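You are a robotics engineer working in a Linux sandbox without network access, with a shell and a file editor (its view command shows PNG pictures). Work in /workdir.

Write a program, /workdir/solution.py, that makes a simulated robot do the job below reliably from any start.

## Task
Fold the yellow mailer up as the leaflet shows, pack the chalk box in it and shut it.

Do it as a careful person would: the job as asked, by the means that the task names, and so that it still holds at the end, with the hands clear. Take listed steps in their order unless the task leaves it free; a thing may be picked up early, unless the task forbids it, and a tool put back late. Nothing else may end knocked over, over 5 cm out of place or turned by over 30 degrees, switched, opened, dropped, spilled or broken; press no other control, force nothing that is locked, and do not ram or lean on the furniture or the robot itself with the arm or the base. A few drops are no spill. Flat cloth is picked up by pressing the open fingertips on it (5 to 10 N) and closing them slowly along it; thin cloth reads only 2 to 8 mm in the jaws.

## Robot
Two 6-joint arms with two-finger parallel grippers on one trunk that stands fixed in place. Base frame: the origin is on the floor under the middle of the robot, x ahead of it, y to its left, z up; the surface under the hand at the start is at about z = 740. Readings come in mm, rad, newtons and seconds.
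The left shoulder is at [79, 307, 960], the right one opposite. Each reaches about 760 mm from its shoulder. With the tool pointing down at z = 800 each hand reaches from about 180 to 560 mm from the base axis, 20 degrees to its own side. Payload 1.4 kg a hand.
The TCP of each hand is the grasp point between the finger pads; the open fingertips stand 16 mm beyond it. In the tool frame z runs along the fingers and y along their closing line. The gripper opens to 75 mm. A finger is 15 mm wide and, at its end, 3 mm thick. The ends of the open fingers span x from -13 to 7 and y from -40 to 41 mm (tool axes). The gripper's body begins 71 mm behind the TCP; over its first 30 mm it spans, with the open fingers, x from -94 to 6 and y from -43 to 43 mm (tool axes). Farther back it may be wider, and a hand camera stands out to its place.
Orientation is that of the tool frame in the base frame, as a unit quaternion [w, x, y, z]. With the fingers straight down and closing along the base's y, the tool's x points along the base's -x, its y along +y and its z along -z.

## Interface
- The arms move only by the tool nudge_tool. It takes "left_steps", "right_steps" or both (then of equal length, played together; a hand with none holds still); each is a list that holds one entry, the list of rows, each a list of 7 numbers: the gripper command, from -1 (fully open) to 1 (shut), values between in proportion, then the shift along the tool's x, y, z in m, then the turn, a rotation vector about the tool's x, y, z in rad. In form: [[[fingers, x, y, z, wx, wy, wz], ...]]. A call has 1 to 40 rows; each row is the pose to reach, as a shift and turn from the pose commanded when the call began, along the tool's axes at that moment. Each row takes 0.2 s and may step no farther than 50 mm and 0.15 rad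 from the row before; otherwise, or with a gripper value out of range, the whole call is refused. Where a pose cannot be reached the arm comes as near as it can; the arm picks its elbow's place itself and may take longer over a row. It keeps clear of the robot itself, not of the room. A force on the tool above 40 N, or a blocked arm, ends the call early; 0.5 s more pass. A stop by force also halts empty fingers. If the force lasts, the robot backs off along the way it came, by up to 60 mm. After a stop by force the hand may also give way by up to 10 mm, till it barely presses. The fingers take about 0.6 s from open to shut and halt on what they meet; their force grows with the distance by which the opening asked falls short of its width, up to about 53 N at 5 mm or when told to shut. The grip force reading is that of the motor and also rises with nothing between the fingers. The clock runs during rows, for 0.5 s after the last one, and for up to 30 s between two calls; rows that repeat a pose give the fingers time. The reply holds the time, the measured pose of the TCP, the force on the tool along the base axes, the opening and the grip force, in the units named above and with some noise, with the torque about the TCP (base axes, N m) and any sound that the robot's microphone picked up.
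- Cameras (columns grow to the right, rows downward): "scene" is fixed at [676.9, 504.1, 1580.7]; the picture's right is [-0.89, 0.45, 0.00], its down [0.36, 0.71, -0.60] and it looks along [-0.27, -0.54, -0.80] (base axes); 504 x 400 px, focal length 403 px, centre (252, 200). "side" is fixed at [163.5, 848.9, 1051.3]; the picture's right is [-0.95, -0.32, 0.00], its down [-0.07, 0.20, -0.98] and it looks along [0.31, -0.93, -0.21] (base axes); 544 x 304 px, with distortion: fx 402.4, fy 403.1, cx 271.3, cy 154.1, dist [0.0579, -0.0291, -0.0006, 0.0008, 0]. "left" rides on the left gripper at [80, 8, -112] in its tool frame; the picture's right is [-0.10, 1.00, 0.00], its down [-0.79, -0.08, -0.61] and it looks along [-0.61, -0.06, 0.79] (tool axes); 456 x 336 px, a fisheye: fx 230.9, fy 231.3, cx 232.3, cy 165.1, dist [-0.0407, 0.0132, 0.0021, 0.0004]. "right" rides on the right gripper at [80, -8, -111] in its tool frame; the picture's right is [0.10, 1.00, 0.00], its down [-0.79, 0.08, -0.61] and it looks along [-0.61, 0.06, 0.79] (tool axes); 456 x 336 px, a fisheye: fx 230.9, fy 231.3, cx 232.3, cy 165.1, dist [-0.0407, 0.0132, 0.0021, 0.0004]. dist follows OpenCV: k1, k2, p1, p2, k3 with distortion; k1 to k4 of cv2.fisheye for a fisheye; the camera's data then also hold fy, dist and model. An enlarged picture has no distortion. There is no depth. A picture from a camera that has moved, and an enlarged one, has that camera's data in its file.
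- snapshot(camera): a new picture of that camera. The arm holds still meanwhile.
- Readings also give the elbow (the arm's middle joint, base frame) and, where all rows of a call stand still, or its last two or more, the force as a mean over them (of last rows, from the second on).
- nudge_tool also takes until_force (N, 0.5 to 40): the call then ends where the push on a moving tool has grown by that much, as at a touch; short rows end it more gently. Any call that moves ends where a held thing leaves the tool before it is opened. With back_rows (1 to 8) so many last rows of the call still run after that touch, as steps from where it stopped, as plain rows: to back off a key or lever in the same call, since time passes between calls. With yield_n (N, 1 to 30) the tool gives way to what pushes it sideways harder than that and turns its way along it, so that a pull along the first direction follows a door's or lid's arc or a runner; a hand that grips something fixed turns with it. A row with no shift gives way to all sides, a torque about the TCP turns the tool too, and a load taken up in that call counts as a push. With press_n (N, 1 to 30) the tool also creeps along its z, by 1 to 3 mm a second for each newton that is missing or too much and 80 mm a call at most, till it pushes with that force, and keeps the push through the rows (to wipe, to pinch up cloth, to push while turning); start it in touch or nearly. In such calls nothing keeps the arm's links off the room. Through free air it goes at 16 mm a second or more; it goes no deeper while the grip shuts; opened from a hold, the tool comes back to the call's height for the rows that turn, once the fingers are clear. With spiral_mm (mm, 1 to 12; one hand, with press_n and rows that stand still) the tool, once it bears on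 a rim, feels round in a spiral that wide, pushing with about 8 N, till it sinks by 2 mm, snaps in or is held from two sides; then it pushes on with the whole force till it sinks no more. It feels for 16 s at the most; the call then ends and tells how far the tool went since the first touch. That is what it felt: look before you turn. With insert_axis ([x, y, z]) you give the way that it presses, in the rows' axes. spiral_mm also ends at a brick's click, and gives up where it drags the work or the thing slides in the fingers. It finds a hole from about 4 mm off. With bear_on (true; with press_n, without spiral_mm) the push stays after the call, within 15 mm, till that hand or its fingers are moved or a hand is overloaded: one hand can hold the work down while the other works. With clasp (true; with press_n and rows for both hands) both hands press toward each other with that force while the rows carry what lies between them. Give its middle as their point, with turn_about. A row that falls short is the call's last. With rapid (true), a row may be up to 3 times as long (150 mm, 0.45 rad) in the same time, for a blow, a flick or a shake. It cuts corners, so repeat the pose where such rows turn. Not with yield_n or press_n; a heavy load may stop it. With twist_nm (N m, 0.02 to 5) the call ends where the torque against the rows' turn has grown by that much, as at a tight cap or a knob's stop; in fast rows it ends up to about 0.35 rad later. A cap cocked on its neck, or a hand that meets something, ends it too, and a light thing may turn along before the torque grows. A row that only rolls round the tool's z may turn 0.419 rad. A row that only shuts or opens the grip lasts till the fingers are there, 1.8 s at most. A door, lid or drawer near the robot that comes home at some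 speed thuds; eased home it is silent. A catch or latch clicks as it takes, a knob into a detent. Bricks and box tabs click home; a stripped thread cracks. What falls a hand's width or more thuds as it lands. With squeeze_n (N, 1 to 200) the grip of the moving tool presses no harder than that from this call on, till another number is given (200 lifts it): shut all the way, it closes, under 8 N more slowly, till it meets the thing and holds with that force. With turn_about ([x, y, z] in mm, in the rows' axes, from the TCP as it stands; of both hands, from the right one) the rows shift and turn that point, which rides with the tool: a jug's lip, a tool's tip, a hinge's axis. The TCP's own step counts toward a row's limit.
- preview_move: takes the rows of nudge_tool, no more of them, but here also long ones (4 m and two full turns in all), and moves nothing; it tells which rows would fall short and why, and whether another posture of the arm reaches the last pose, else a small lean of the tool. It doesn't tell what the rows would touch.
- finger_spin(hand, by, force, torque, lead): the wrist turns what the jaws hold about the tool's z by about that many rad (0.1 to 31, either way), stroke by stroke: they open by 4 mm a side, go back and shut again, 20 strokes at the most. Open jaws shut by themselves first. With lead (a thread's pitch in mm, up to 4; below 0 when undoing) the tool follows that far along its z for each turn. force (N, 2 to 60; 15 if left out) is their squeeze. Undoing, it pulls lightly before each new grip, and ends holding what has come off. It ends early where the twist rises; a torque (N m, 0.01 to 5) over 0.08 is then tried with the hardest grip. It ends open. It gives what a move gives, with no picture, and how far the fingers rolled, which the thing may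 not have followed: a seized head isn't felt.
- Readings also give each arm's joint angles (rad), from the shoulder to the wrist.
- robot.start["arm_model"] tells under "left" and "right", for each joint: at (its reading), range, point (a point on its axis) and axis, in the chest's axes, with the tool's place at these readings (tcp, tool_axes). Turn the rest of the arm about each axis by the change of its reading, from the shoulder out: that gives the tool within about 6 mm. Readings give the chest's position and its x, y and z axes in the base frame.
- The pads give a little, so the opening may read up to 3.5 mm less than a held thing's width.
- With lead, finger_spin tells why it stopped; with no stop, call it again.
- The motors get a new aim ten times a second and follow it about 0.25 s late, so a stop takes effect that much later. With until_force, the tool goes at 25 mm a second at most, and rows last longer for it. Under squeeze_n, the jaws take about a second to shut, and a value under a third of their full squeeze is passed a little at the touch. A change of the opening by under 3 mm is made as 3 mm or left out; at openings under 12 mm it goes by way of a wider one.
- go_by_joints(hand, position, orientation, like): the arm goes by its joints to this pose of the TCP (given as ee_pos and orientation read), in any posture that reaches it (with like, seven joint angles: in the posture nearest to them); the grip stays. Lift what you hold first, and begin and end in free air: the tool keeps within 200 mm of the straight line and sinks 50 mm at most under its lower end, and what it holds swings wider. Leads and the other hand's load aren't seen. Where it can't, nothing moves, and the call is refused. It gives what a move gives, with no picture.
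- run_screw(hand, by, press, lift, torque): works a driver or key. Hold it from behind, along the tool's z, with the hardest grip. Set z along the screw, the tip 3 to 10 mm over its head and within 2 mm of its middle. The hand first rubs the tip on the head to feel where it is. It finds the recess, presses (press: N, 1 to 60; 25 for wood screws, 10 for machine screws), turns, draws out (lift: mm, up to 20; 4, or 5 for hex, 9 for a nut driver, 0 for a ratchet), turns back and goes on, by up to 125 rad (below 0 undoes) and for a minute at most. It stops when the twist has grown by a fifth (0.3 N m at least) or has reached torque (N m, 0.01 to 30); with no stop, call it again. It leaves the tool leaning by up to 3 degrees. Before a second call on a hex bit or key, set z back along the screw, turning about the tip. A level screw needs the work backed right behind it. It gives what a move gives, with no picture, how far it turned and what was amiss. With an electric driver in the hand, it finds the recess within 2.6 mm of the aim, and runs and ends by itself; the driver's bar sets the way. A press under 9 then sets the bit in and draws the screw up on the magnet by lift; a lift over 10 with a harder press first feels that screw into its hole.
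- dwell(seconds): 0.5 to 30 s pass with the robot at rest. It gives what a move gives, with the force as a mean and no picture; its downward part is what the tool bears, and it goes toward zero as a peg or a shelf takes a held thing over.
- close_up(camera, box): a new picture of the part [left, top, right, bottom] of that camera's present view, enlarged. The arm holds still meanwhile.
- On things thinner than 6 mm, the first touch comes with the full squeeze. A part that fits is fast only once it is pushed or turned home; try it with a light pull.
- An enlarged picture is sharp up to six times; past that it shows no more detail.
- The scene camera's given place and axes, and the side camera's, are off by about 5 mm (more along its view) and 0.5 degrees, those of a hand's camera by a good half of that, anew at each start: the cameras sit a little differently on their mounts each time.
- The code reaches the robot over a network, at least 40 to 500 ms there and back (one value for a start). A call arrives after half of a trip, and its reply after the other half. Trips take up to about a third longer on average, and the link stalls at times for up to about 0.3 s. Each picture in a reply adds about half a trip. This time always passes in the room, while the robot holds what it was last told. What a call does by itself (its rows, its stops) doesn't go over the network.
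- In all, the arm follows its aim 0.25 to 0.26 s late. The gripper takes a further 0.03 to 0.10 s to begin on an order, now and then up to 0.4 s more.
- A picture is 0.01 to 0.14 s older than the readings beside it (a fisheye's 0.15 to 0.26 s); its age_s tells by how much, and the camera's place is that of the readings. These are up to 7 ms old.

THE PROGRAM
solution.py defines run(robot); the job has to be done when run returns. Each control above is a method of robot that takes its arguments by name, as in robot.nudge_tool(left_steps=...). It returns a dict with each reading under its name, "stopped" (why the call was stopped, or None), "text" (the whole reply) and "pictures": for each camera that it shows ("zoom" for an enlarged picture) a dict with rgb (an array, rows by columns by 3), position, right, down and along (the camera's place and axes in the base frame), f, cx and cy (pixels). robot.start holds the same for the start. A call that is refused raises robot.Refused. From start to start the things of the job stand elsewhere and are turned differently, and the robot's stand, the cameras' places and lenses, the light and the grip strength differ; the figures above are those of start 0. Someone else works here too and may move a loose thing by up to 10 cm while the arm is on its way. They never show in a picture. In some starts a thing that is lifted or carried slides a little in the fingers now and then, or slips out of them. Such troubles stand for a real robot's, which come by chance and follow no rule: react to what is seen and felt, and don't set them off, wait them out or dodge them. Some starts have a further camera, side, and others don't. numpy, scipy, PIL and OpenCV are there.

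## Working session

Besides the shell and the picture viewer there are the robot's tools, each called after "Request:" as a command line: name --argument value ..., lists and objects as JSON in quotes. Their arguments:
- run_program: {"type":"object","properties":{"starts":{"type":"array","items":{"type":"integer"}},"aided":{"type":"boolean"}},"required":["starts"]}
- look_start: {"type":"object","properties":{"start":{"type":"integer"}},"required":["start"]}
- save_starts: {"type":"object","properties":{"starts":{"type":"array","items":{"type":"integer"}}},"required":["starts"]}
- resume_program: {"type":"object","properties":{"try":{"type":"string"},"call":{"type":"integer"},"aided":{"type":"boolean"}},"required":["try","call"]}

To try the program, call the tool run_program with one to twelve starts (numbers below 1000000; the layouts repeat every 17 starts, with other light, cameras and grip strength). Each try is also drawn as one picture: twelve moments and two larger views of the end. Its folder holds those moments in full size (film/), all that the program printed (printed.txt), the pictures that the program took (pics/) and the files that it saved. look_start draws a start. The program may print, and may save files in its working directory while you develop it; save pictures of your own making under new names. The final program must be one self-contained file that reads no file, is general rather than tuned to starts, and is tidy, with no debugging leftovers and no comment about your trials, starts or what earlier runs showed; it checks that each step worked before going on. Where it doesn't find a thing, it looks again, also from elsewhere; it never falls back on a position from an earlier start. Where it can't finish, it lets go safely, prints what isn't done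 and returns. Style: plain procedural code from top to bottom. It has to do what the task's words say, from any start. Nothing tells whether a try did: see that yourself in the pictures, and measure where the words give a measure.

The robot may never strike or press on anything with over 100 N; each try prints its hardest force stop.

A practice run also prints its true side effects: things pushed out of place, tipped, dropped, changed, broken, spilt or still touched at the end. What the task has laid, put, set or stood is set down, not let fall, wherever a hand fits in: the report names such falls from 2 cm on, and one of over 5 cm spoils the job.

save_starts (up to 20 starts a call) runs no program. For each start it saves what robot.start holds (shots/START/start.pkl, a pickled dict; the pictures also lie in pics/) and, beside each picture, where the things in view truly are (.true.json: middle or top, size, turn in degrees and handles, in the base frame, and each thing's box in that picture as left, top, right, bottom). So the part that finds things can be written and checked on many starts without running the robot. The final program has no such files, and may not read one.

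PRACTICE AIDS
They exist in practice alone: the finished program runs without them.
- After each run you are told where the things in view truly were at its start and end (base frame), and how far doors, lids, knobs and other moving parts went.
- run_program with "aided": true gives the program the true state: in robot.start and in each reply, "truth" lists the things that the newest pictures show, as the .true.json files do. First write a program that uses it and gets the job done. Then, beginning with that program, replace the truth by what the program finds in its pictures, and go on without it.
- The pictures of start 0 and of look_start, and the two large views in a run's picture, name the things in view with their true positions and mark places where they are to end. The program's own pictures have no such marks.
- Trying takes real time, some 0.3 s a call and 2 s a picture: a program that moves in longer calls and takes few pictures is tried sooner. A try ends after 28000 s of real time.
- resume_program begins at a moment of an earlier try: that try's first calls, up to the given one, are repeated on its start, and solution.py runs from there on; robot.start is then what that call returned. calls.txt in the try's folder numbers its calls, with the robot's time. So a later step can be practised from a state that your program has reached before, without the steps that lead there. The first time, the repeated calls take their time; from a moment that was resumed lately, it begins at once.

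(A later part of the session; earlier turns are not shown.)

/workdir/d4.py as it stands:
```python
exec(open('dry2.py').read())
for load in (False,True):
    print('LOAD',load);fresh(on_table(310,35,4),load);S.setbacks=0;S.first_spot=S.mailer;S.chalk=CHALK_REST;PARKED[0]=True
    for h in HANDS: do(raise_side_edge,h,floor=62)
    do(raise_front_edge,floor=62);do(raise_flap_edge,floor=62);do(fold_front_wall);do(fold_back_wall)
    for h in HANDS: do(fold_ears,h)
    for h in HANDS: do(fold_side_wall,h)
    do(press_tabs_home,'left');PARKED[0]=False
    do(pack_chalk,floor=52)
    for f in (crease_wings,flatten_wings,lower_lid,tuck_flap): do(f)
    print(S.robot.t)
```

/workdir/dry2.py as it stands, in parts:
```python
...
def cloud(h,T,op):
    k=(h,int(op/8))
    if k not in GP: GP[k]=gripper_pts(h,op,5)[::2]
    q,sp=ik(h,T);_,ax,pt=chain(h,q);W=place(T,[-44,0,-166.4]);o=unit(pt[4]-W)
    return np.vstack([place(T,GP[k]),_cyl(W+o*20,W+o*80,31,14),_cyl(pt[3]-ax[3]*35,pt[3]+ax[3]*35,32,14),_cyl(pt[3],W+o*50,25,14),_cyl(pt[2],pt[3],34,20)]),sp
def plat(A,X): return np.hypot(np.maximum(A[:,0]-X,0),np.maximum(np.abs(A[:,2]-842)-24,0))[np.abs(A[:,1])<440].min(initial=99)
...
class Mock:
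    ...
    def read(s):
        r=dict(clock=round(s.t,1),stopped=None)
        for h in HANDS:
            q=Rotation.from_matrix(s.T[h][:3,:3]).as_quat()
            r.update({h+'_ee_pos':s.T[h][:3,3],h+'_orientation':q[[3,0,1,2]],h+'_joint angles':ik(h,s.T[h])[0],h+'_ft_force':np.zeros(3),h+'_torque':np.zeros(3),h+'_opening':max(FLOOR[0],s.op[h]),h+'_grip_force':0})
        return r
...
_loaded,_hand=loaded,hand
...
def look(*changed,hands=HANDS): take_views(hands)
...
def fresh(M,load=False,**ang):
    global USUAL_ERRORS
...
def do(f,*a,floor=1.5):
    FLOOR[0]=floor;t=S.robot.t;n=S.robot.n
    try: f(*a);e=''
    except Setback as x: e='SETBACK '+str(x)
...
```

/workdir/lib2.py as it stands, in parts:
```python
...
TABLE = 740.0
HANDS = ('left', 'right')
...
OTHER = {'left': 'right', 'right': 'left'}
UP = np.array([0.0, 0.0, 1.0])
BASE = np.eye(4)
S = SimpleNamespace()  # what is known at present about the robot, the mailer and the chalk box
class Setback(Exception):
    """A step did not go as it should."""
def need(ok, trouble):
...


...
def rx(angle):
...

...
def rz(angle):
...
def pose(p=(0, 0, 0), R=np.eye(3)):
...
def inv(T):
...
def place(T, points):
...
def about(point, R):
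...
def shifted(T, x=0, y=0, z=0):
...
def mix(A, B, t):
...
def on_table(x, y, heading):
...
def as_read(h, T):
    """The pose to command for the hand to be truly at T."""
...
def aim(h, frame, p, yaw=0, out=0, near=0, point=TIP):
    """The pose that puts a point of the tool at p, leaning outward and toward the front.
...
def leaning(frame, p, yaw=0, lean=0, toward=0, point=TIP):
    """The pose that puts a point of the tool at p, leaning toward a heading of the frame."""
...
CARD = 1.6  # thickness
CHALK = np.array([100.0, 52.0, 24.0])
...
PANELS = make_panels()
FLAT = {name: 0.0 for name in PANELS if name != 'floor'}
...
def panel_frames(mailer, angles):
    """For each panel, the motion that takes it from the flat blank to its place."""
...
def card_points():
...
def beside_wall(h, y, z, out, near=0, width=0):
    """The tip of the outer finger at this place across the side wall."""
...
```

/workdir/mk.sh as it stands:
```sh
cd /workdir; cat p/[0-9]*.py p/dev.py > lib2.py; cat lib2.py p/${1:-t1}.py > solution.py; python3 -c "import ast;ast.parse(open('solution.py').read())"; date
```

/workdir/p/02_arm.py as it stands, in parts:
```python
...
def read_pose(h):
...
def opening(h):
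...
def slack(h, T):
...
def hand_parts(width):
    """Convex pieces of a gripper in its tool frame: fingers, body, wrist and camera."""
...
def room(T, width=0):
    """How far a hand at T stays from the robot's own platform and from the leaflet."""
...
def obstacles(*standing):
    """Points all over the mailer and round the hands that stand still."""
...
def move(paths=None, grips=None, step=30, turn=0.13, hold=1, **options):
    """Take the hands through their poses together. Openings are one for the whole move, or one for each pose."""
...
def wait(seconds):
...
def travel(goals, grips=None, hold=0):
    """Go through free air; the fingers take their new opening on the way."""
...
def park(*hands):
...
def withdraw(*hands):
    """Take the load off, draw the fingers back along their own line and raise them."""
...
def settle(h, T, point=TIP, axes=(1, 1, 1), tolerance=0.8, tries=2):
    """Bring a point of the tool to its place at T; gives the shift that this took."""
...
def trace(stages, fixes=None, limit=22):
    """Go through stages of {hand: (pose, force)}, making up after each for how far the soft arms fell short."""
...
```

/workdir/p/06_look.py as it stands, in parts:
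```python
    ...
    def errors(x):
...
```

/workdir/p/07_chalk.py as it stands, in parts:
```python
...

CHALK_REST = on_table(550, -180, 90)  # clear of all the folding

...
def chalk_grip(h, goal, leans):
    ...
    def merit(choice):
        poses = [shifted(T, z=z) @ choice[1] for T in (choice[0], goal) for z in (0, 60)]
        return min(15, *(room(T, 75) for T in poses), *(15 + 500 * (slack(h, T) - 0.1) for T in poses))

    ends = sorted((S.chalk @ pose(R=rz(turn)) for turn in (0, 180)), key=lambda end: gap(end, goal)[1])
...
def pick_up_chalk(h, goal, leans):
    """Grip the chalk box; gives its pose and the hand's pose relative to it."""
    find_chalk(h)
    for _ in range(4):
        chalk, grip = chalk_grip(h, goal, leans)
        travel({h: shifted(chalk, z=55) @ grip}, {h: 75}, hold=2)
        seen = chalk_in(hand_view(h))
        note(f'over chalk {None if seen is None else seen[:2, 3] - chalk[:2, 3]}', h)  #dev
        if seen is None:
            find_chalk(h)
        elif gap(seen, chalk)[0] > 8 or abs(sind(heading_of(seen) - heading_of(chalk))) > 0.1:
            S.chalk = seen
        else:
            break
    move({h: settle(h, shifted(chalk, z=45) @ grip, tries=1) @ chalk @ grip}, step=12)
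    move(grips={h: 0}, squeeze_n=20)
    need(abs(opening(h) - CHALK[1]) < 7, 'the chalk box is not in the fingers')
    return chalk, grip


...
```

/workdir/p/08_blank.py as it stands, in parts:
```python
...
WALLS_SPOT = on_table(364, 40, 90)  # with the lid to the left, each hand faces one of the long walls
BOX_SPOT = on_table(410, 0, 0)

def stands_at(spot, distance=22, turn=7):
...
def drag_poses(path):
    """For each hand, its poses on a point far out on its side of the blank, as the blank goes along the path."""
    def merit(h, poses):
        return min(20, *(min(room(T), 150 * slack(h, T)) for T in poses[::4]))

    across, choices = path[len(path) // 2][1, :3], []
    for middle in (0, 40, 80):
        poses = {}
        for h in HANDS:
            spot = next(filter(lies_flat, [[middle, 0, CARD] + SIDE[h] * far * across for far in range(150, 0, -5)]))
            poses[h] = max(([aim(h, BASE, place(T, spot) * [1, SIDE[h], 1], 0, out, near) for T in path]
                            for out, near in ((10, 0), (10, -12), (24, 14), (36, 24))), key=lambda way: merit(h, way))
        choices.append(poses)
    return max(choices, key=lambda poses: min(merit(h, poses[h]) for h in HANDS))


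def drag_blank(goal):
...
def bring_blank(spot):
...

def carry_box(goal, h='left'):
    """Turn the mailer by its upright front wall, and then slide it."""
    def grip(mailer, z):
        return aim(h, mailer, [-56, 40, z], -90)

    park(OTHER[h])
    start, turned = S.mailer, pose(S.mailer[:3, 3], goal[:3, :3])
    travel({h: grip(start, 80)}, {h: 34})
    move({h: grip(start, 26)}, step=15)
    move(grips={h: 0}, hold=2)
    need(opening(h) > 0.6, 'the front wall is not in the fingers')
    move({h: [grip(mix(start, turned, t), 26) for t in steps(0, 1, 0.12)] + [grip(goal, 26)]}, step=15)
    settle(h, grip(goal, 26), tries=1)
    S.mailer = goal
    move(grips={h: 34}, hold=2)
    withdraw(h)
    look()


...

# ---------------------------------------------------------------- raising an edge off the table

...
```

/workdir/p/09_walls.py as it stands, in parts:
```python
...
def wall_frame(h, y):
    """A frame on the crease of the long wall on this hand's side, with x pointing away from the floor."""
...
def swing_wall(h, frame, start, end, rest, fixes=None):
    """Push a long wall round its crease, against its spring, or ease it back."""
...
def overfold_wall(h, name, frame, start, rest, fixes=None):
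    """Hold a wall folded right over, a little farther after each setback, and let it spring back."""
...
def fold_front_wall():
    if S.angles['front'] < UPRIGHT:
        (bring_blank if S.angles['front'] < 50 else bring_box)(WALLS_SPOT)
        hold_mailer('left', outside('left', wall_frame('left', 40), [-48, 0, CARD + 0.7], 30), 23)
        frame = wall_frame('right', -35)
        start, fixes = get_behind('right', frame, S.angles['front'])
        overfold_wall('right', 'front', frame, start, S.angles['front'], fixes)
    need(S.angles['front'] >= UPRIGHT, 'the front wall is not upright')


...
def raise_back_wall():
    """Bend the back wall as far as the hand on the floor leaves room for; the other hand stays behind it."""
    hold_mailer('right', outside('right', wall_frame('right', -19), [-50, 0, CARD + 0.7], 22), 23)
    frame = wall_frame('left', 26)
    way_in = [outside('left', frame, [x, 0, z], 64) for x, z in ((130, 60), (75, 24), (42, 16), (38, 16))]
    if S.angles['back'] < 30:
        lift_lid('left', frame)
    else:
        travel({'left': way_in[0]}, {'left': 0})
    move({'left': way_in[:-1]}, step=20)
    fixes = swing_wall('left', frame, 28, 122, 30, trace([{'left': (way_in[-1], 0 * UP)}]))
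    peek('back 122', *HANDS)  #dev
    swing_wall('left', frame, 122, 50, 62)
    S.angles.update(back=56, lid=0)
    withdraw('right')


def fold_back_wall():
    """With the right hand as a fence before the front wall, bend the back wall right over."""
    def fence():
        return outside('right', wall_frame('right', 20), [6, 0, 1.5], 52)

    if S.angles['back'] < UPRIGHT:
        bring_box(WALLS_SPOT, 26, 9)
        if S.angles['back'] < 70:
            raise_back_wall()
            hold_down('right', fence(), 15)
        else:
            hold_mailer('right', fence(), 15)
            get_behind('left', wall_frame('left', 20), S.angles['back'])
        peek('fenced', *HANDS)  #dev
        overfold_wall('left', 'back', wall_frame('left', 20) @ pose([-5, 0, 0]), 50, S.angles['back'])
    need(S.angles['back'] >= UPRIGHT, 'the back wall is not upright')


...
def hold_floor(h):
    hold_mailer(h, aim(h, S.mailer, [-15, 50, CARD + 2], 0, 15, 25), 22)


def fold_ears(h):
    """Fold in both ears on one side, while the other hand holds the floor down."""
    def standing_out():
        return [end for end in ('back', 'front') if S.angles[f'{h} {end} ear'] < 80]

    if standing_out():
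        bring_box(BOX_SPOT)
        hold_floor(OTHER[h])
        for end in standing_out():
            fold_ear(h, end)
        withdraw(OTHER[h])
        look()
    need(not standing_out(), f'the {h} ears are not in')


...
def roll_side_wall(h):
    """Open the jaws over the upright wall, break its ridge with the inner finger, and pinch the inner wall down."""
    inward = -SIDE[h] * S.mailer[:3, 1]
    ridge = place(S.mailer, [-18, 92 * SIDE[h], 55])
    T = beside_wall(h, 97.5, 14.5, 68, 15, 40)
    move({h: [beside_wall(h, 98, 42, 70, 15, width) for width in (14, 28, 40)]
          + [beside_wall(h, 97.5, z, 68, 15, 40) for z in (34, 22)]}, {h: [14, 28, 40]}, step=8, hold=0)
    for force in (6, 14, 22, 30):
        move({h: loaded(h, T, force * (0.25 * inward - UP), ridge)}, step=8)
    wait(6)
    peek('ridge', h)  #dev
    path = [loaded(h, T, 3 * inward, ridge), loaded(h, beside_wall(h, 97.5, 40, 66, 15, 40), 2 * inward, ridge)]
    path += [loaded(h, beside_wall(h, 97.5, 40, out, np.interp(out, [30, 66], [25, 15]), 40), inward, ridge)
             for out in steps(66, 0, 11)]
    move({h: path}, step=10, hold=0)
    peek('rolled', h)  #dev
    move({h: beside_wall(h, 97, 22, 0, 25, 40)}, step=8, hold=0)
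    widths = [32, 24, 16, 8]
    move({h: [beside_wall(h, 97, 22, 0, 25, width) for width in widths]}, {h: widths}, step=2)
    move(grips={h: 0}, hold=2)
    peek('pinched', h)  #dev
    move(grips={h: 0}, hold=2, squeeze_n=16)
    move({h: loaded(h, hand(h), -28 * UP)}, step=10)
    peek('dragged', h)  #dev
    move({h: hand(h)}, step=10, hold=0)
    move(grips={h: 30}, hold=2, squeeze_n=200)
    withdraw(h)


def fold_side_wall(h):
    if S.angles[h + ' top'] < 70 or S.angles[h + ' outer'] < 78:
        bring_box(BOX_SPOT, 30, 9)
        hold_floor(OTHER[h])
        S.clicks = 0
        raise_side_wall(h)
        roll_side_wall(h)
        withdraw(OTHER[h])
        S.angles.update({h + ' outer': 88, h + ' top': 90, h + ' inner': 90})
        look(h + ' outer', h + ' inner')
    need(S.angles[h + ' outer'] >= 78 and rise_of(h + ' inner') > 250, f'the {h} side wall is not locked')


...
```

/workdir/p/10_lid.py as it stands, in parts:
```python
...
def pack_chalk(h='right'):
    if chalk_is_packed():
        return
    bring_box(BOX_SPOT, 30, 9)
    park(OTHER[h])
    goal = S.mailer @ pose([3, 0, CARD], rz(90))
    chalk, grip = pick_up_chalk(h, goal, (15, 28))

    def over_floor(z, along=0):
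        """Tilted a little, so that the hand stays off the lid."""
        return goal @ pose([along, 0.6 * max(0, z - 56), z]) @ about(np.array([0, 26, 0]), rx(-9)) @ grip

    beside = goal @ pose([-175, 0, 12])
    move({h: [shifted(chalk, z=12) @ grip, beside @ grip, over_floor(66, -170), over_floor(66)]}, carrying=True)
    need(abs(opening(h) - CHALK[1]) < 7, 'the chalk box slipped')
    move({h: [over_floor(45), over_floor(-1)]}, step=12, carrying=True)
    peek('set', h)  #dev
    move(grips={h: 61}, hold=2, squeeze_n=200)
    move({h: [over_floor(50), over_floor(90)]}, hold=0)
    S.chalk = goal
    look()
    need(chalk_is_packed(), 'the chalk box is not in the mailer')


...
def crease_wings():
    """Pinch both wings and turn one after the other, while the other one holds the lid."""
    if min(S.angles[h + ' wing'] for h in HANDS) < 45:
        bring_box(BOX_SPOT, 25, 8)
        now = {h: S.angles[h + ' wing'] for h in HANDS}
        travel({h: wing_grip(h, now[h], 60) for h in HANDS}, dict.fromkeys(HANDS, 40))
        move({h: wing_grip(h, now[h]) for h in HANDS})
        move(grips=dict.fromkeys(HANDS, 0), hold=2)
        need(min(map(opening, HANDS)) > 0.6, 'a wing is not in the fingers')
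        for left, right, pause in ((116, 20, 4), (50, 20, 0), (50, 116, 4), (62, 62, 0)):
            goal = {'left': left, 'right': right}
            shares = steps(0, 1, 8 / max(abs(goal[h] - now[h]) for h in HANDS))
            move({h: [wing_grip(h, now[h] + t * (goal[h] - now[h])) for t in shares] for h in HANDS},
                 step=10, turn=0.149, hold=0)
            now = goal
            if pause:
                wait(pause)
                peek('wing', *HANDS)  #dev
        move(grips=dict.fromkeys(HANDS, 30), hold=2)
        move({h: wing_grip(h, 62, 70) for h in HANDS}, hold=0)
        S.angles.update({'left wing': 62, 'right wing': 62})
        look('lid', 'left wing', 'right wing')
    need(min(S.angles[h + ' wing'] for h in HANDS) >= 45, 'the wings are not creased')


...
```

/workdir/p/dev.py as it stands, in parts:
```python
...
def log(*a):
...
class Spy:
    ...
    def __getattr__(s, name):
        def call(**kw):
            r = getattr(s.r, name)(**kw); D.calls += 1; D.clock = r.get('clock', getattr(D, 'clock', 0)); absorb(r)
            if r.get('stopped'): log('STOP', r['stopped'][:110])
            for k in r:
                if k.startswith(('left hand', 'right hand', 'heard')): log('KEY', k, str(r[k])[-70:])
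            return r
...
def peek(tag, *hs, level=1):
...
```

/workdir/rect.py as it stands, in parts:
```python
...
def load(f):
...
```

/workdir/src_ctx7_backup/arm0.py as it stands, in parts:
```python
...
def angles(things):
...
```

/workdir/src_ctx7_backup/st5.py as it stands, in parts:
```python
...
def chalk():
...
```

```bash
cd /workdir && cat src/coll.py | cut -c1-250 | head -30; grep -h "robot's body" runs/0[3-6]*/log.txt | cut -c1-200 | tail; cat > c2.py <<'E'
exec(open('dry2.py').read())
fresh(on_table(405,0,0),True)
name,s,d=pickle.load(gzip.open('runs/061_start0/cp0496_fold_side_wall_right.pkl','rb'));S.errors=s['errors'];print(S.errors['right'])
def rep(t,h,L):
    A,sp=cloud(h,as_read(h,L),0);m=(np.abs(A[:,2]-842)<40);k=np.argmin(np.where(m,A[:,0],999));print(t,h,'guard',plat(A,155).round(),A[k],place(inv(as_read(h,L)),A[k]),'spare',round(sp,2), 'minx',A[:,0].min())
for x in (405,425):
  S.mailer=on_table(x,0,0)
  for h in ('right',):
    rep('hold',h,_loaded(h,aim(h,S.mailer,[-15,50,CARD+2],0,15,25),-22*UP))
    rep('hold2',h,_loaded(h,aim(h,S.mailer,[-26,50,CARD+2],0,15,17),-22*UP))
    rep('drag',h,_loaded(h,beside_wall(h,92,22,0,25,0),-28*UP))
E
python3 c2.py
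```

```text
from scipy.spatial import cKDTree
def _box(x,y,z,s=5.):
    g=[np.linspace(a,b,max(2,int((b-a)/s)+1)) for a,b in (x,y,z)];P=np.stack(np.meshgrid(*g),-1).reshape(-1,3)
    return P[np.any([np.isclose(P[:,i],v) for i,r in enumerate((x,y,z)) for v in r],0)]
def _cyl(a,b,r,s=6.):
    a=np.array(a,float);b=np.array(b,float);d=unit(b-a);e=unit(np.cross(d,[.3,.5,.8]));f=np.cross(d,e);t=np.linspace(0,6.28,int(6.28*r/s)+2)
    ring=np.outer(np.cos(t),e)+np.outer(np.sin(t),f)
    return np.vstack([p+r*ring for p in np.linspace(a,b,int(np.linalg.norm(b-a)/s)+2)]+[p+k*r*ring for p in (a,b) for k in (.3,.65)])
def finger_pts(op,s=2.):
    out=[]
    for z in np.arange(16,-59,-s):
        x0=np.interp(-z,[-16,0,20,33,42,50],[-6,-20,-38,-55,-72,-97]);th=np.interp(-z,[-16,0,12,20,40,50],[2.5,4.5,6.5,10,18,22])
        for x in np.linspace(x0,5.5,int((5.5-x0)/(s*1.5))+2):
            for sg in (1,-1): out+=[(x,sg*op/2,z),(x,sg*(op/2+th),z)]
    return np.array(out)
def gripper_pts(h,op,s=2.):
    y=8 if h=='left' else -8;w=max(43,op/2+24)
    return np.vstack([finger_pts(op,s),_box((-100,6),(-w,w),(-72,-58)),_box((-92,-2),(-42,42),(-84,-72)),_cyl((-44,0,-84),(-44,0,-195),29),_box((-95,-72),(-15,15),(-108,-84)),_box((-16,75),(y-6,y+6),(-127,-118)),_cyl((87,y-13,-120),(87,y+13,-120),15)
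def arm_pts(model,h,T,op,s=2.):
    q,sp=ik(model,T);_,ax,pt=fk(model,q,True);W=tf(T,[-44,0,-166.4]);o=unit(pt[4]-W)
    return np.vstack([tf(T,gripper_pts(h,op,s)),_cyl(W+o*20,W+o*80,31),_cyl(pt[3]-ax[3]*35,pt[3]+ax[3]*35,32),_cyl(pt[3],W+o*50,25),_cyl(pt[2],pt[3],34,9)]),q,sp
def clearance(model,TL,opL,TR,opR):
    A,ql,sl=arm_pts(model['left'],'left',TL,opL,4);B,qr,sr=arm_pts(model['right'],'right',TR,opR,4)
    d,i=cKDTree(A).query(B);k=d.argmin()
    return d[k],tf(inv(TL),A[i[k]]),tf(inv(TR),B[k]),sl,sr,min(A[:,2].min(),B[:,2].min())-TABLE
def panel_cloud(n,s=2.):
    p=PANELS[n]
    if 'cloud' not in p:
        o=p['outline'];g=np.stack(np.meshgrid(np.arange(o[:,0].min(),o[:,0].max()+.1,s),np.arange(o[:,1].min(),o[:,1].max()+.1,s)),-1).reshape(-1,2)
        g=g[[cv2.pointPolygonTest(o.astype('f4'),(float(a),float(b)),False)>=0 for a,b in g]];p['cloud']=cKDTree(lift(np.vstack([g,outline_samples(o,2)[0]]),.8))
NOTE right ["row 1 (row 1: the arm would meet the robot's body; short by 28.0 mm and 0.0 rad)"]
NOTE right ["row 1 (row 1: the arm would meet the robot's body; short by 24.0 mm and 0.0 rad)"]
NOTE right ["row 1 (row 1: the arm would meet the robot's body; short by 8.0 mm and 0.0 rad)"]
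NOTE right ["row 1 (row 1: the arm would meet the robot's body; short by 30.0 mm and 0.0 rad)"]
NOTE right ["w 1 (row 1: the arm would meet the robot's body; short by 26.0 mm and 0.105 rad)"]
NOTE right ["ow 13 (row 13: the arm would meet the robot's body; short by 9.0 mm and 0.0 rad)"]
KEY left hand out of reach, approached as far as the arm can  4: the arm would meet the robot's body; short by 2.0 mm and 0.14 rad)
KEY left hand out of reach, approached as far as the arm can 4: the arm would meet the robot's body; short by 9.0 mm and 0.035 rad)
KEY right hand out of reach, approached as far as the arm can : the arm would meet the robot's body; short by 19.0 mm and 0.052 rad)
KEY right hand out of reach, approached as far as the arm can 4: the arm would meet the robot's body; short by 4.0 mm and 0.017 rad)
[ 0.1 -0.3  0.3  1.4  0.5 -1.8 -0.8 -1.1 -0.2  0.1  0.1  0.   0.   0.   0.   0.5  0.6  0.  11.1  4.4 -4.9 -0.2 -0.8  0. ]
hold right guard 12.0 [ 164.3 -142.   810.3] [ 101.1  -21.  -125.2] spare 0.78 minx 164.2502903611395
hold2 right guard 27.0 [ 181.9 -131.1  817.9] [ 102.   -15.8 -119.4] spare 0.89 minx 181.9094856320786
drag right guard 5.0 [ 160.1 -129.9  828.3] [ 102.     5.  -119.4] spare 0.84 minx 160.07615674652243
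hold right guard 29.0 [ 182.2 -140.5  807.3] [ 101.1  -21.  -125.2] spare 0.86 minx 182.22092941323154
hold2 right guard 46.0 [ 200.4 -130.   814.8] [ 102.   -15.8 -119.4] spare 0.97 minx 197.27734432269784
drag right guard 22.0 [ 177.4 -129.   824.9] [ 102.     5.  -119.4] spare 0.91 minx 177.3630943558625
```

```bash
cd /workdir
python3 - <<'E'
def sub(f,a,b):
    s=open(f).read();assert s.count(a)==1,(f,a,s.count(a));open(f,'w').write(s.replace(a,b))
# A
sub('p/09_walls.py',"wall_frame('right', -19), [-50, 0, CARD + 0.7], 22), 23)","wall_frame('right', -19), [-53, 0, CARD + 0.7], 26), 23)")
sub('p/09_walls.py','''    fixes = swing_wall('left', frame, 28, 122, 30, trace([{'left': (way_in[-1], 0 * UP)}]))
    peek('back 122', *HANDS)  #dev
    swing_wall('left', frame, 122, 50, 62)
    S.angles.update(back=56, lid=0)
''','''    swing_wall('left', frame, 28, 132, 30, trace([{'left': (way_in[-1], 0 * UP)}]))
    wait(20)
    peek('back 132', *HANDS)  #dev
    swing_wall('left', frame, 132, 62, 74)
    S.angles.update(back=72, lid=0)
''')
sub('p/09_walls.py',"if S.angles['back'] < 70:","if S.angles['back'] < 72:")
sub('p/09_walls.py',"overfold_wall('left', 'back', wall_frame('left', 20) @ pose([-5, 0, 0]), 50, S.angles['back'])","overfold_wall('left', 'back', wall_frame('left', 20) @ pose([-7, 0, -1]), 65, S.angles['back'])")
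# B
sub('p/02_arm.py','''    for h in HANDS:
        if reply['stopped'] or any(key.startswith(h + ' hand') for key in reply):
            S.aim[h] = read_pose(h)
            S.adrift.add(h)
''','''    for h in HANDS:
        notes = ' '.join(str(reply[key]) for key in reply if key.startswith(h + ' hand'))
        shortfalls = [float(mm) for mm in re.findall(r'short by ([\\d.]+) mm', notes)]
        if reply['stopped'] or notes:
            S.adrift.add(h)
        if reply['stopped'] or max(shortfalls, default=0) > 25:
            S.aim[h] = read_pose(h)
''')
sub('p/dev.py',"log('KEY', k, str(r[k])[-70:])","log('KEY', k[:10], str(r[k])[:200])")
sub('p/09_walls.py',"aim(h, S.mailer, [-15, 50, CARD + 2], 0, 15, 25), 22)","aim(h, S.mailer, [-24, 50, CARD + 2], 0, 15, 19), 22)")
sub('p/09_walls.py',"-28 * UP","-26 * UP")
sub('p/09_walls.py',"bring_box(BOX_SPOT, 30, 9)","bring_box(BOX_SPOT)")
sub('p/08_blank.py',"BOX_SPOT = on_table(410, 0, 0)","BOX_SPOT = on_table(422, 12, 0)\nLID_SPOT = on_table(400, 0, 0)")
sub('p/07_chalk.py',"on_table(550, -180, 90)","on_table(560, -180, 90)")
s=open('p/08_blank.py').read();a=s.index('def carry_box');b=s.index('# ---------------------------------------------------------------- raising')
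s=s[:a]+'''def carry_box(goal):
    """Turn the mailer by its upright front wall, and then slide it."""
    def grip(mailer, z=26, choice=None):
        h, yaw, near = choice or best
        return aim(h, mailer, [-56, 40, z], yaw, 0, near)

    def merit(choice):
        poses = [grip(mailer, z, choice) for mailer in way[::3] for z in (26, 80)]
        return min(20, *(min(room(T), 100 * slack(choice[0], T)) for T in poses))

    turned = pose(S.mailer[:3, 3], goal[:3, :3])
    way = [mix(S.mailer, turned, t / 8) for t in range(9)] + [goal]
    best = max([(h, yaw, near) for near in (0, 8) for yaw in (-90, 90) for h in HANDS], key=merit)
    h = best[0]
    park(OTHER[h])
    travel({h: grip(S.mailer, 80)}, {h: 34})
    move({h: grip(S.mailer)}, step=15)
    move(grips={h: 0}, hold=2)
    need(0.6 < opening(h) < 5, 'the front wall is not in the fingers')
    move({h: [grip(mailer) for mailer in way[1:]]}, step=15)
    settle(h, grip(goal), tries=1)
    S.mailer = goal
    move(grips={h: 34}, hold=2)
    withdraw(h)
    look()


def bring_box(spot, distance=15, turn=6):
    for _ in range(3):
        if stands_at(spot, distance, turn):
            return
        carry_box(spot)
    raise Setback('the mailer does not slide to its place')


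'''+s[b:]
open('p/08_blank.py','w').write(s)
sub('p/09_walls.py',"        (bring_blank if S.angles['front'] < 50 else bring_box)(WALLS_SPOT)\n","""        if S.angles['front'] < 60:
            bring_blank(WALLS_SPOT)
        else:
            bring_box(WALLS_SPOT, 26, 9)
""")
# C
sub('p/07_chalk.py','''        return min(15, *(room(T, 75) for T in poses), *(15 + 500 * (slack(h, T) - 0.1) for T in poses))
''','''        free = things.query(place(poses[0], np.vstack(hand_parts(75)[2:])))[0].min()
        return min(15, free, *(room(T, 75) for T in poses), *(15 + 500 * (slack(h, T) - 0.1) for T in poses))

    things = obstacles()
''')
s=open('p/07_chalk.py').read();s=s.replace("    things = obstacles()\n\n    ends","    things = obstacles()\n    ends");open('p/07_chalk.py','w').write(s)
sub('p/10_lid.py','''    bring_box(BOX_SPOT, 30, 9)
    park(OTHER[h])''','''    bring_box(BOX_SPOT, 25, 8)
    park(OTHER[h])''')
sub('p/10_lid.py',"pick_up_chalk(h, goal, (15, 28))","pick_up_chalk(h, goal, (38, 30))")
sub('p/10_lid.py','''    def over_floor(z, along=0):
        """Tilted a little, so that the hand stays off the lid."""
        return goal @ pose([along, 0.6 * max(0, z - 56), z]) @ about(np.array([0, 26, 0]), rx(-9)) @ grip

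    beside = goal @ pose([-175, 0, 12])
    move({h: [shifted(chalk, z=12) @ grip, beside @ grip, over_floor(66, -170), over_floor(66)]}, carrying=True)
    need(abs(opening(h) - CHALK[1]) < 7, 'the chalk box slipped')
    move({h: [over_floor(45), over_floor(-1)]}, step=12, carrying=True)
    peek('set', h)  #dev
    move(grips={h: 61}, hold=2, squeeze_n=200)
    move({h: [over_floor(50), over_floor(90)]}, hold=0)
''','''    def over_floor(z, along=0, ahead=0):
        """Tilted a little, so that the hand stays off the lid."""
        return goal @ pose([along, ahead, z]) @ about(np.array([0, 26, 0]), rx(-9)) @ grip

    along, ahead, _ = place(inv(goal), chalk[:3, 3])
    lane = min(along, -190)
    move({h: [shifted(chalk, z=12) @ grip, over_floor(10, lane, ahead), over_floor(10, lane, 14)]}, carrying=True)
    need(abs(opening(h) - CHALK[1]) < 7, 'the chalk box slipped')
    S.chalk = goal @ pose([lane, 14, 0])
    move({h: [over_floor(62, -175, 14), over_floor(62, 0, 14), over_floor(30, 0, 6)]}, carrying=True, hold=0)
    move({h: over_floor(-1)}, step=10, carrying=True)
    peek('set', h)  #dev
    move(grips={h: 61}, hold=2, squeeze_n=200)
    move({h: [over_floor(30, -10, 6), over_floor(90, -30, 14)]}, hold=0)
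''')
sub('p/10_lid.py',"        bring_box(BOX_SPOT, 25, 8)\n        now","        bring_box(LID_SPOT, 12, 5)\n        now")
E
sh mk.sh; cat > c3.py <<'E'
exec(open('dry2.py').read())
A={k:90 for k in FLAT};A.update({'lid':0,'flap':20,'left wing':0,'right wing':0})
fresh(BOX_SPOT,False,**A);S.chalk=CHALK_REST;S.setbacks=0
card=cKDTree(card_points());old=S.robot.nudge_tool
frames=panel_frames(S.mailer,S.angles);P=[];N=[]
for n,p in PANELS.items():
    r,c=np.nonzero(p.mask[::6,::6]);q=np.c_[p.corner+3*np.c_[c,r],np.full(len(r),.8)];P.append(place(frames[n],q));N+=[n]*len(r)
card=cKDTree(np.vstack(P));_play=play
def play(rows,**k):
    if 'right' in rows:
        w=(99,)
        for i,(T,op) in enumerate(rows['right']):
            Q=cloud('right',T,max(op,52))[0];d,j=card.query(Q);m=d.argmin()
            w=min(w,(round(d[m]),i,N[j[m]],place(inv(T),Q[m]).round().tolist(),'low',round(Q[:,2].min()-TABLE)))
        print(len(rows['right']),w)
    _play(rows,**k)
do(pack_chalk,floor=52)
play=_play
S.mailer=LID_SPOT
for f in (crease_wings,flatten_wings,lower_lid,tuck_flap): do(f)
for M in (on_table(381,188,-50),on_table(330,-50,30),on_table(470,60,-20),WALLS_SPOT):
    fresh(M,False,**A);do(carry_box,BOX_SPOT)
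E
python3 c3.py
```

```text
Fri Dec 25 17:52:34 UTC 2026
10 (48, 8, 'right wing', [6.0, 26.0, -9.0], 'low', 112)
16 (40, 0, 'right wing', [6.0, 37.0, -4.0], 'low', 106)
2 (42, 0, 'right wing', [-100.0, 62.0, -58.0], 'low', 39)
5 (36, 1, 'right wing', [-100.0, 62.0, -58.0], 'low', 16)
2 (44, 0, 'right wing', [-100.0, 50.0, -58.0], 'low', -6)
9 (29, 5, 'right wing', [-94.0, -26.0, -49.0], 'low', 15)
10 (14, 4, 'right top', [5.0, 26.0, 16.0], 'low', 67)
5 (0, 3, 'flap', [-64.0, -71.0, -155.0], 'low', 4)
3 (0, 0, 'flap', [-64.0, -71.0, -155.0], 'low', 3)
5 (3, 0, 'flap', [-70.0, -66.0, -143.0], 'low', 19)
14 (14, 0, 'flap', [-50.0, -50.0, -58.0], 'low', 108)
pack_chalk  24s 11c  
crease_wings  33s 10c  
flatten_wings  20s 7c  
lower_lid  26s 6c r:card=14@lower_lid:1593 travel 13/14 flap tool[6, 0, 16] 
tuck_flap  50s 20c l:far=10@tuck_flap:1627 
carry_box  17s 7c l:spare=-10@carry_box:1119 
carry_box  19s 7c arms=39@carry_box:1124 7/20 L[6, 0, 16] R[-100, 43, -58] 
carry_box  19s 7c arms=39@carry_box:1124 7/20 L[-100, -43, -58] R[6, 0, 16] 
carry_box  19s 7c arms=39@carry_box:1124 7/20 L[-100, -43, -58] R[6, 0, 16] 
```

```bash
cd /workdir && cat > c4.py <<'E'
exec(open('dry2.py').read())
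A={k:90 for k in FLAT};A.update({'lid':0,'flap':24,'left wing':0,'right wing':0})
fresh(BOX_SPOT,False,**A)
frames=panel_frames(S.mailer,S.angles);P=[];N=[]
for n,p in PANELS.items():
    if n=='floor': continue
    r,c=np.nonzero(p.mask[::4,::4]);q=np.c_[p.corner+2*np.c_[c,r],np.full(len(r),.8)];P.append(place(frames[n],q));N+=[n]*len(r)
card=cKDTree(np.vstack(P))
for lean in (15,30,38,45,52):
  for u,v,tilt in ((3,0,9),(0,-18,9),(0,-18,12),(0,-35,10)):
    o=[]
    for z,ah in ((0,0),(30,4)):
        T=S.mailer@pose([u,v,CARD],rz(90))@pose([0,ah,z])@about(np.array([0,26,0]),rx(-tilt))@leaning(BASE,[0,0,7],0,lean,180)
        Q,sp=cloud('right',T,60);d,j=card.query(Q);best={}
        for m in np.argsort(d)[:3000]: best.setdefault(N[j[m]],round(d[m]))
        o.append(str({k:x for k,x in best.items() if x<16}))
    print(lean,u,v,tilt,*o,'low',round(Q[:,2].min()-TABLE-30),round(sp,2))
E
python3 c4.py
```

```text
15 3 0 9 {'flap': 1, 'lid': 12} {} low 6 0.95
15 0 -18 9 {'flap': 1, 'lid': 15} {} low 6 0.99
15 0 -18 12 {'flap': 2, 'front': 15} {} low 6 1.06
15 0 -35 10 {'flap': 1} {} low 6 1.04
30 3 0 9 {'flap': 2, 'lid': 11} {'lid': 15} low 5 1.18
30 0 -18 9 {'flap': 1, 'lid': 14} {} low 5 1.15
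30 0 -18 12 {'flap': 1, 'front': 15} {} low 5 1.15
30 0 -35 10 {'flap': 1, 'lid': 15} {} low 5 1.12
38 3 0 9 {'flap': 1, 'front': 10, 'lid': 10} {'flap': 13, 'lid': 14} low 5 1.09
38 0 -18 9 {'flap': 1, 'front': 10, 'lid': 13} {'flap': 15} low 5 1.07
38 0 -18 12 {'flap': 3, 'front': 9} {} low 4 1.07
38 0 -35 10 {'flap': 3, 'front': 10, 'right top': 10, 'right inner': 14, 'lid': 14, 'right wing': 15} {} low 4 1.06
45 3 0 9 {'flap': 2, 'front': 4, 'lid': 9} {'flap': 10, 'lid': 13} low 4 0.97
45 0 -18 9 {'flap': 1, 'front': 4, 'lid': 12, 'right top': 13} {'flap': 14} low 4 0.95
45 0 -18 12 {'front': 3, 'flap': 5, 'right top': 13} {} low 4 0.98
45 0 -35 10 {'right inner': 2, 'right top': 4, 'front': 4, 'right outer': 5, 'flap': 7, 'right wing': 13, 'lid': 15} {} low 4 0.94
52 3 0 9 {'flap': 2, 'front': 2, 'lid': 8} {'flap': 9, 'lid': 12} low 4 0.85
52 0 -18 9 {'front': 1, 'right top': 5, 'right inner': 5, 'flap': 6, 'lid': 11, 'right wing': 12} {'lid': 15} low 4 0.83
52 0 -18 12 {'front': 1, 'right inner': 5, 'right top': 5, 'flap': 13, 'lid': 15} {} low 3 0.85
52 0 -35 10 {'right top': 1, 'right front ear': 1, 'right inner': 1, 'front': 2, 'right outer': 2, 'right wing': 12, 'lid': 14} {} low 4 0.81
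```

```bash
cd /workdir && cat >> c4.py <<'E'
print()
for lean in (15,30,38,45):
  for u,v,tilt in ((3,0,9),(0,-18,9),(0,-18,13),(-2,-25,15)):
    o=[]
    for z in (0,15,30):
        T=S.mailer@pose([u,v,CARD],rz(90))@pose([0,0,z])@about(np.array([0,26,0]),rx(-tilt))@leaning(BASE,[0,0,7],0,lean,180)
        Q=place(inv(S.mailer),cloud('right',T,60)[0]);m=(np.abs(Q[:,1])<83)&(Q[:,2]>162)&(Q[:,2]<204)
        pen=Q[m,0]-(55-(Q[m,2]-162)*np.tan(np.radians(22)));k=pen.argmax() if m.any() else None
        o.append(f'{pen[k]:.0f}@{Q[m][k].round()}' if m.any() else '-')
    print(lean,u,v,tilt,*o)
E
python3 c4.py | tail -16; python3 - <<'E'
from PIL import Image
import glob
print(sorted(glob.glob('/workdir/runs/048_start0/film/*')))
E
```

```text
15 3 0 9 11@[ 49.  32. 203.] -11@[ 28.  44. 203.] -28@[ 24.  63. 168.]
15 0 -18 9 9@[ 48.  12. 203.] -12@[ 26.  25. 202.] -31@[ 21.  45. 168.]
15 0 -18 13 -12@[ 28.  23. 198.] -36@[  4.  18. 202.] -29@[ 25.  56. 164.]
15 -2 -25 15 -20@[ 19.  16. 200.] -44@[ -5.  11. 202.] -35@[ 19.  49. 166.]
30 3 0 9 12@[ 50. -17. 202.] -11@[ 27. -19. 202.] -14@[ 35.  43. 176.]
30 0 -18 9 10@[ 49. -38. 202.] -13@[ 26. -39. 202.] -17@[ 32.  25. 176.]
30 0 -18 13 -10@[ 29. -26. 201.] -32@[ 22.  25. 164.] -26@[ 22.  25. 179.]
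30 -2 -25 15 -18@[ 21. -33. 202.] -39@[ 15.  18. 166.] -33@[ 15.  18. 181.]
38 3 0 9 14@[ 53. -48. 201.] -5@[ 33. -31. 204.] -13@[ 34.  25. 180.]
38 0 -18 9 12@[ 51. -69. 201.] 1@[ 39. -63. 204.] -16@[ 31.   7. 180.]
38 0 -18 13 -6@[ 34. -58. 199.] -22@[ 17. -69. 201.] -25@[ 21.   7. 184.]
38 -2 -25 15 -14@[ 26. -66. 201.] -29@[  9. -77. 202.] -32@[ 14.  -0. 186.]
45 3 0 9 14@[ 55. -75. 198.] 4@[ 44. -69. 200.] -12@[ 27. -80. 201.]
45 0 -18 9 1@[ 45. -72. 188.] 7@[ 45. -72. 203.] -16@[ 31. -10. 182.]
45 0 -18 13 -10@[ 33. -73. 192.] -15@[ 24. -78. 200.] -25@[ 20. -10. 186.]
45 -2 -25 15 -17@[ 25. -81. 193.] -30@[  8. -75. 203.] -32@[ 13. -17. 187.]
['/workdir/runs/048_start0/film/00_485s.png', '/workdir/runs/048_start0/film/01_539s.png', '/workdir/runs/048_start0/film/02_599s.png', '/workdir/runs/048_start0/film/03_619s.png', '/workdir/runs/048_start0/film/04_639s.png', '/workdir/runs/048_start0/film/05_652s.png', '/workdir/runs/048_start0/film/06_673s.png', '/workdir/runs/048_start0/film/07_690s.png', '/workdir/runs/048_start0/film/08_703s.png', '/workdir/runs/048_start0/film/09_707s.png', '/workdir/runs/048_start0/film/10_726s.png', '/workdir/runs/048_start0/film/11_749s.png']
```

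```bash
cd /workdir && python3 - <<'E'
def sub(f,a,b):
    s=open(f).read();assert s.count(a)==1,(f,a,s.count(a));open(f,'w').write(s.replace(a,b))
sub('p/10_lid.py',"pose([3, 0, CARD], rz(90))","pose([0, -16, CARD], rz(90))")
sub('p/10_lid.py',"(38, 30))","(32, 40))")
sub('p/10_lid.py',"rx(-9))","rx(-13))")
sub('p/10_lid.py',"min(along, -190)","min(along, -174)")
sub('p/10_lid.py',"[over_floor(62, -175, 14), over_floor(62, 0, 14), over_floor(30, 0, 6)]","[over_floor(62, -150, 14), over_floor(62, 0, 8), over_floor(30, 0, 2)]")
sub('p/10_lid.py',"[over_floor(30, -10, 6), over_floor(90, -30, 14)]","[over_floor(30, -8, 2), over_floor(90, -30, 8)]")
sub('p/08_blank.py','''    def grip(mailer, z=26, choice=None):
        h, yaw, near = choice or best
        return aim(h, mailer, [-56, 40, z], yaw, 0, near)

    def merit(choice):
        poses = [grip(mailer, z, choice) for mailer in way[::3] for z in (26, 80)]
        return min(20, *(min(room(T), 100 * slack(choice[0], T)) for T in poses))

    turned = pose(S.mailer[:3, 3], goal[:3, :3])
    way = [mix(S.mailer, turned, t / 8) for t in range(9)] + [goal]
    best = max([(h, yaw, near) for near in (0, 8) for yaw in (-90, 90) for h in HANDS], key=merit)
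    h = best[0]
    park(OTHER[h])
    travel({h: grip(S.mailer, 80)}, {h: 34})
    move({h: grip(S.mailer)}, step=15)
    move(grips={h: 0}, hold=2)
    need(0.6 < opening(h) < 5, 'the front wall is not in the fingers')
    move({h: [grip(mailer) for mailer in way[1:]]}, step=15)
    settle(h, grip(goal), tries=1)
    S.mailer = goal
''','''    def choice(h, yaw, share):
        """The hand's poses for going this share of the way, after how well they suit the arm."""
        end = mix(S.mailer, goal, share)
        way = [mix(S.mailer, pose(S.mailer[:3, 3], end[:3, :3]), t / 8) for t in range(9)] + [end]
        path = [aim(h, mailer, [-56, 40, 26], yaw) for mailer in way]
        merit = min(15, *(min(room(shifted(T, z=z)), 100 * slack(h, T)) for T in path[::3] for z in (0, 55)))
        return merit, h, path, end

    choices = [choice(h, yaw, share) for share in (1, 0.5) for yaw in (-90, 90) for h in HANDS]
    _, h, path, end = max(choices, key=lambda choice: choice[0])
    park(OTHER[h])
    travel({h: shifted(path[0], z=55)}, {h: 34})
    move({h: path[0]}, step=15)
    move(grips={h: 0}, hold=2)
    need(0.6 < opening(h) < 5, 'the front wall is not in the fingers')
    move({h: path[1:]}, step=15)
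    settle(h, path[-1], tries=1)
    S.mailer = end
''')
sub('p/08_blank.py',"    for _ in range(3):\n        if stands_at(spot, distance, turn)","    for _ in range(4):\n        if stands_at(spot, distance, turn)")
E
sh mk.sh; python3 c3.py; (python3 d4.py > d4.txt 2>&1 &) ; cat d6.py | cut -c1-200
```

```text
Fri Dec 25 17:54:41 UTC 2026
10 (48, 8, 'right wing', [6.0, 26.0, -9.0], 'low', 112)
16 (40, 0, 'right wing', [6.0, 37.0, -9.0], 'low', 107)
2 (32, 0, 'right wing', [-100.0, 61.0, -58.0], 'low', 39)
5 (27, 1, 'right wing', [-100.0, 61.0, -58.0], 'low', 17)
2 (36, 0, 'right wing', [-100.0, 50.0, -58.0], 'low', -6)
10 (17, 3, 'right wing', [-100.0, 30.0, -58.0], 'low', 16)
10 (15, 4, 'right top', [6.0, 26.0, 16.0], 'low', 68)
5 (4, 3, 'floor', [6.0, 26.0, 16.0], 'low', 5)
3 (3, 0, 'floor', [6.0, 30.0, 16.0], 'low', 4)
5 (14, 0, 'flap', [-79.0, -74.0, -140.0], 'low', 19)
14 (19, 0, 'flap', [-50.0, -50.0, -58.0], 'low', 107)
pack_chalk  24s 11c  
crease_wings  33s 10c  
flatten_wings  20s 7c  
lower_lid  26s 6c r:card=14@lower_lid:1591 travel 13/14 flap tool[6, 0, 16] 
tuck_flap  50s 20c l:far=10@tuck_flap:1625 
carry_box  15s 7c  
carry_box  18s 7c arms=39@carry_box:1122 7/20 L[-100, -43, -58] R[6, 0, 16] 
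carry_box  19s 7c arms=39@carry_box:1122 7/20 L[-100, -43, -58] R[6, 0, 16] 
carry_box  19s 7c arms=39@carry_box:1122 7/20 L[-100, -43, -58] R[6, 0, 16] 
exec(open('dry2.py').read())
import json
B=[(0, (539, 382)), (1, (502, 519)), (2, (561, 467)), (3, (494, 399)), (4, (541, 548)), (5, (702, 390)), (6, (576, 427)), (7, (617, 444)), (8, (481, 458)), (9, (473, 413)), (10, (489, 476)), (11, (539
for n in (1,15):
    T={}
    for f in glob.glob(f'shots/{n}/pics/*.true.json'):
        for t in json.load(open(f))['things']: T[t['name']]=t
    fresh(truth_mailer(list(T.values())));S.far=max(595,card_points()[:,0].max()+20);c=T['chalk box'];S.chalk=on_table(*c['centre'][:2],c['yaw'])
    BALLS=np.array([[*B[n][1],773]]);print(n,end=' ');PARKED[0]=False;do(set_chalk_aside,floor=52);S.first_spot=on_table(max(310,S.mailer[0,3]-30),45,4);PARKED[0]=True
    print(n,end=' ');do(bring_blank,S.first_spot);print(n,end=' ');do(bring_blank,WALLS_SPOT)
```

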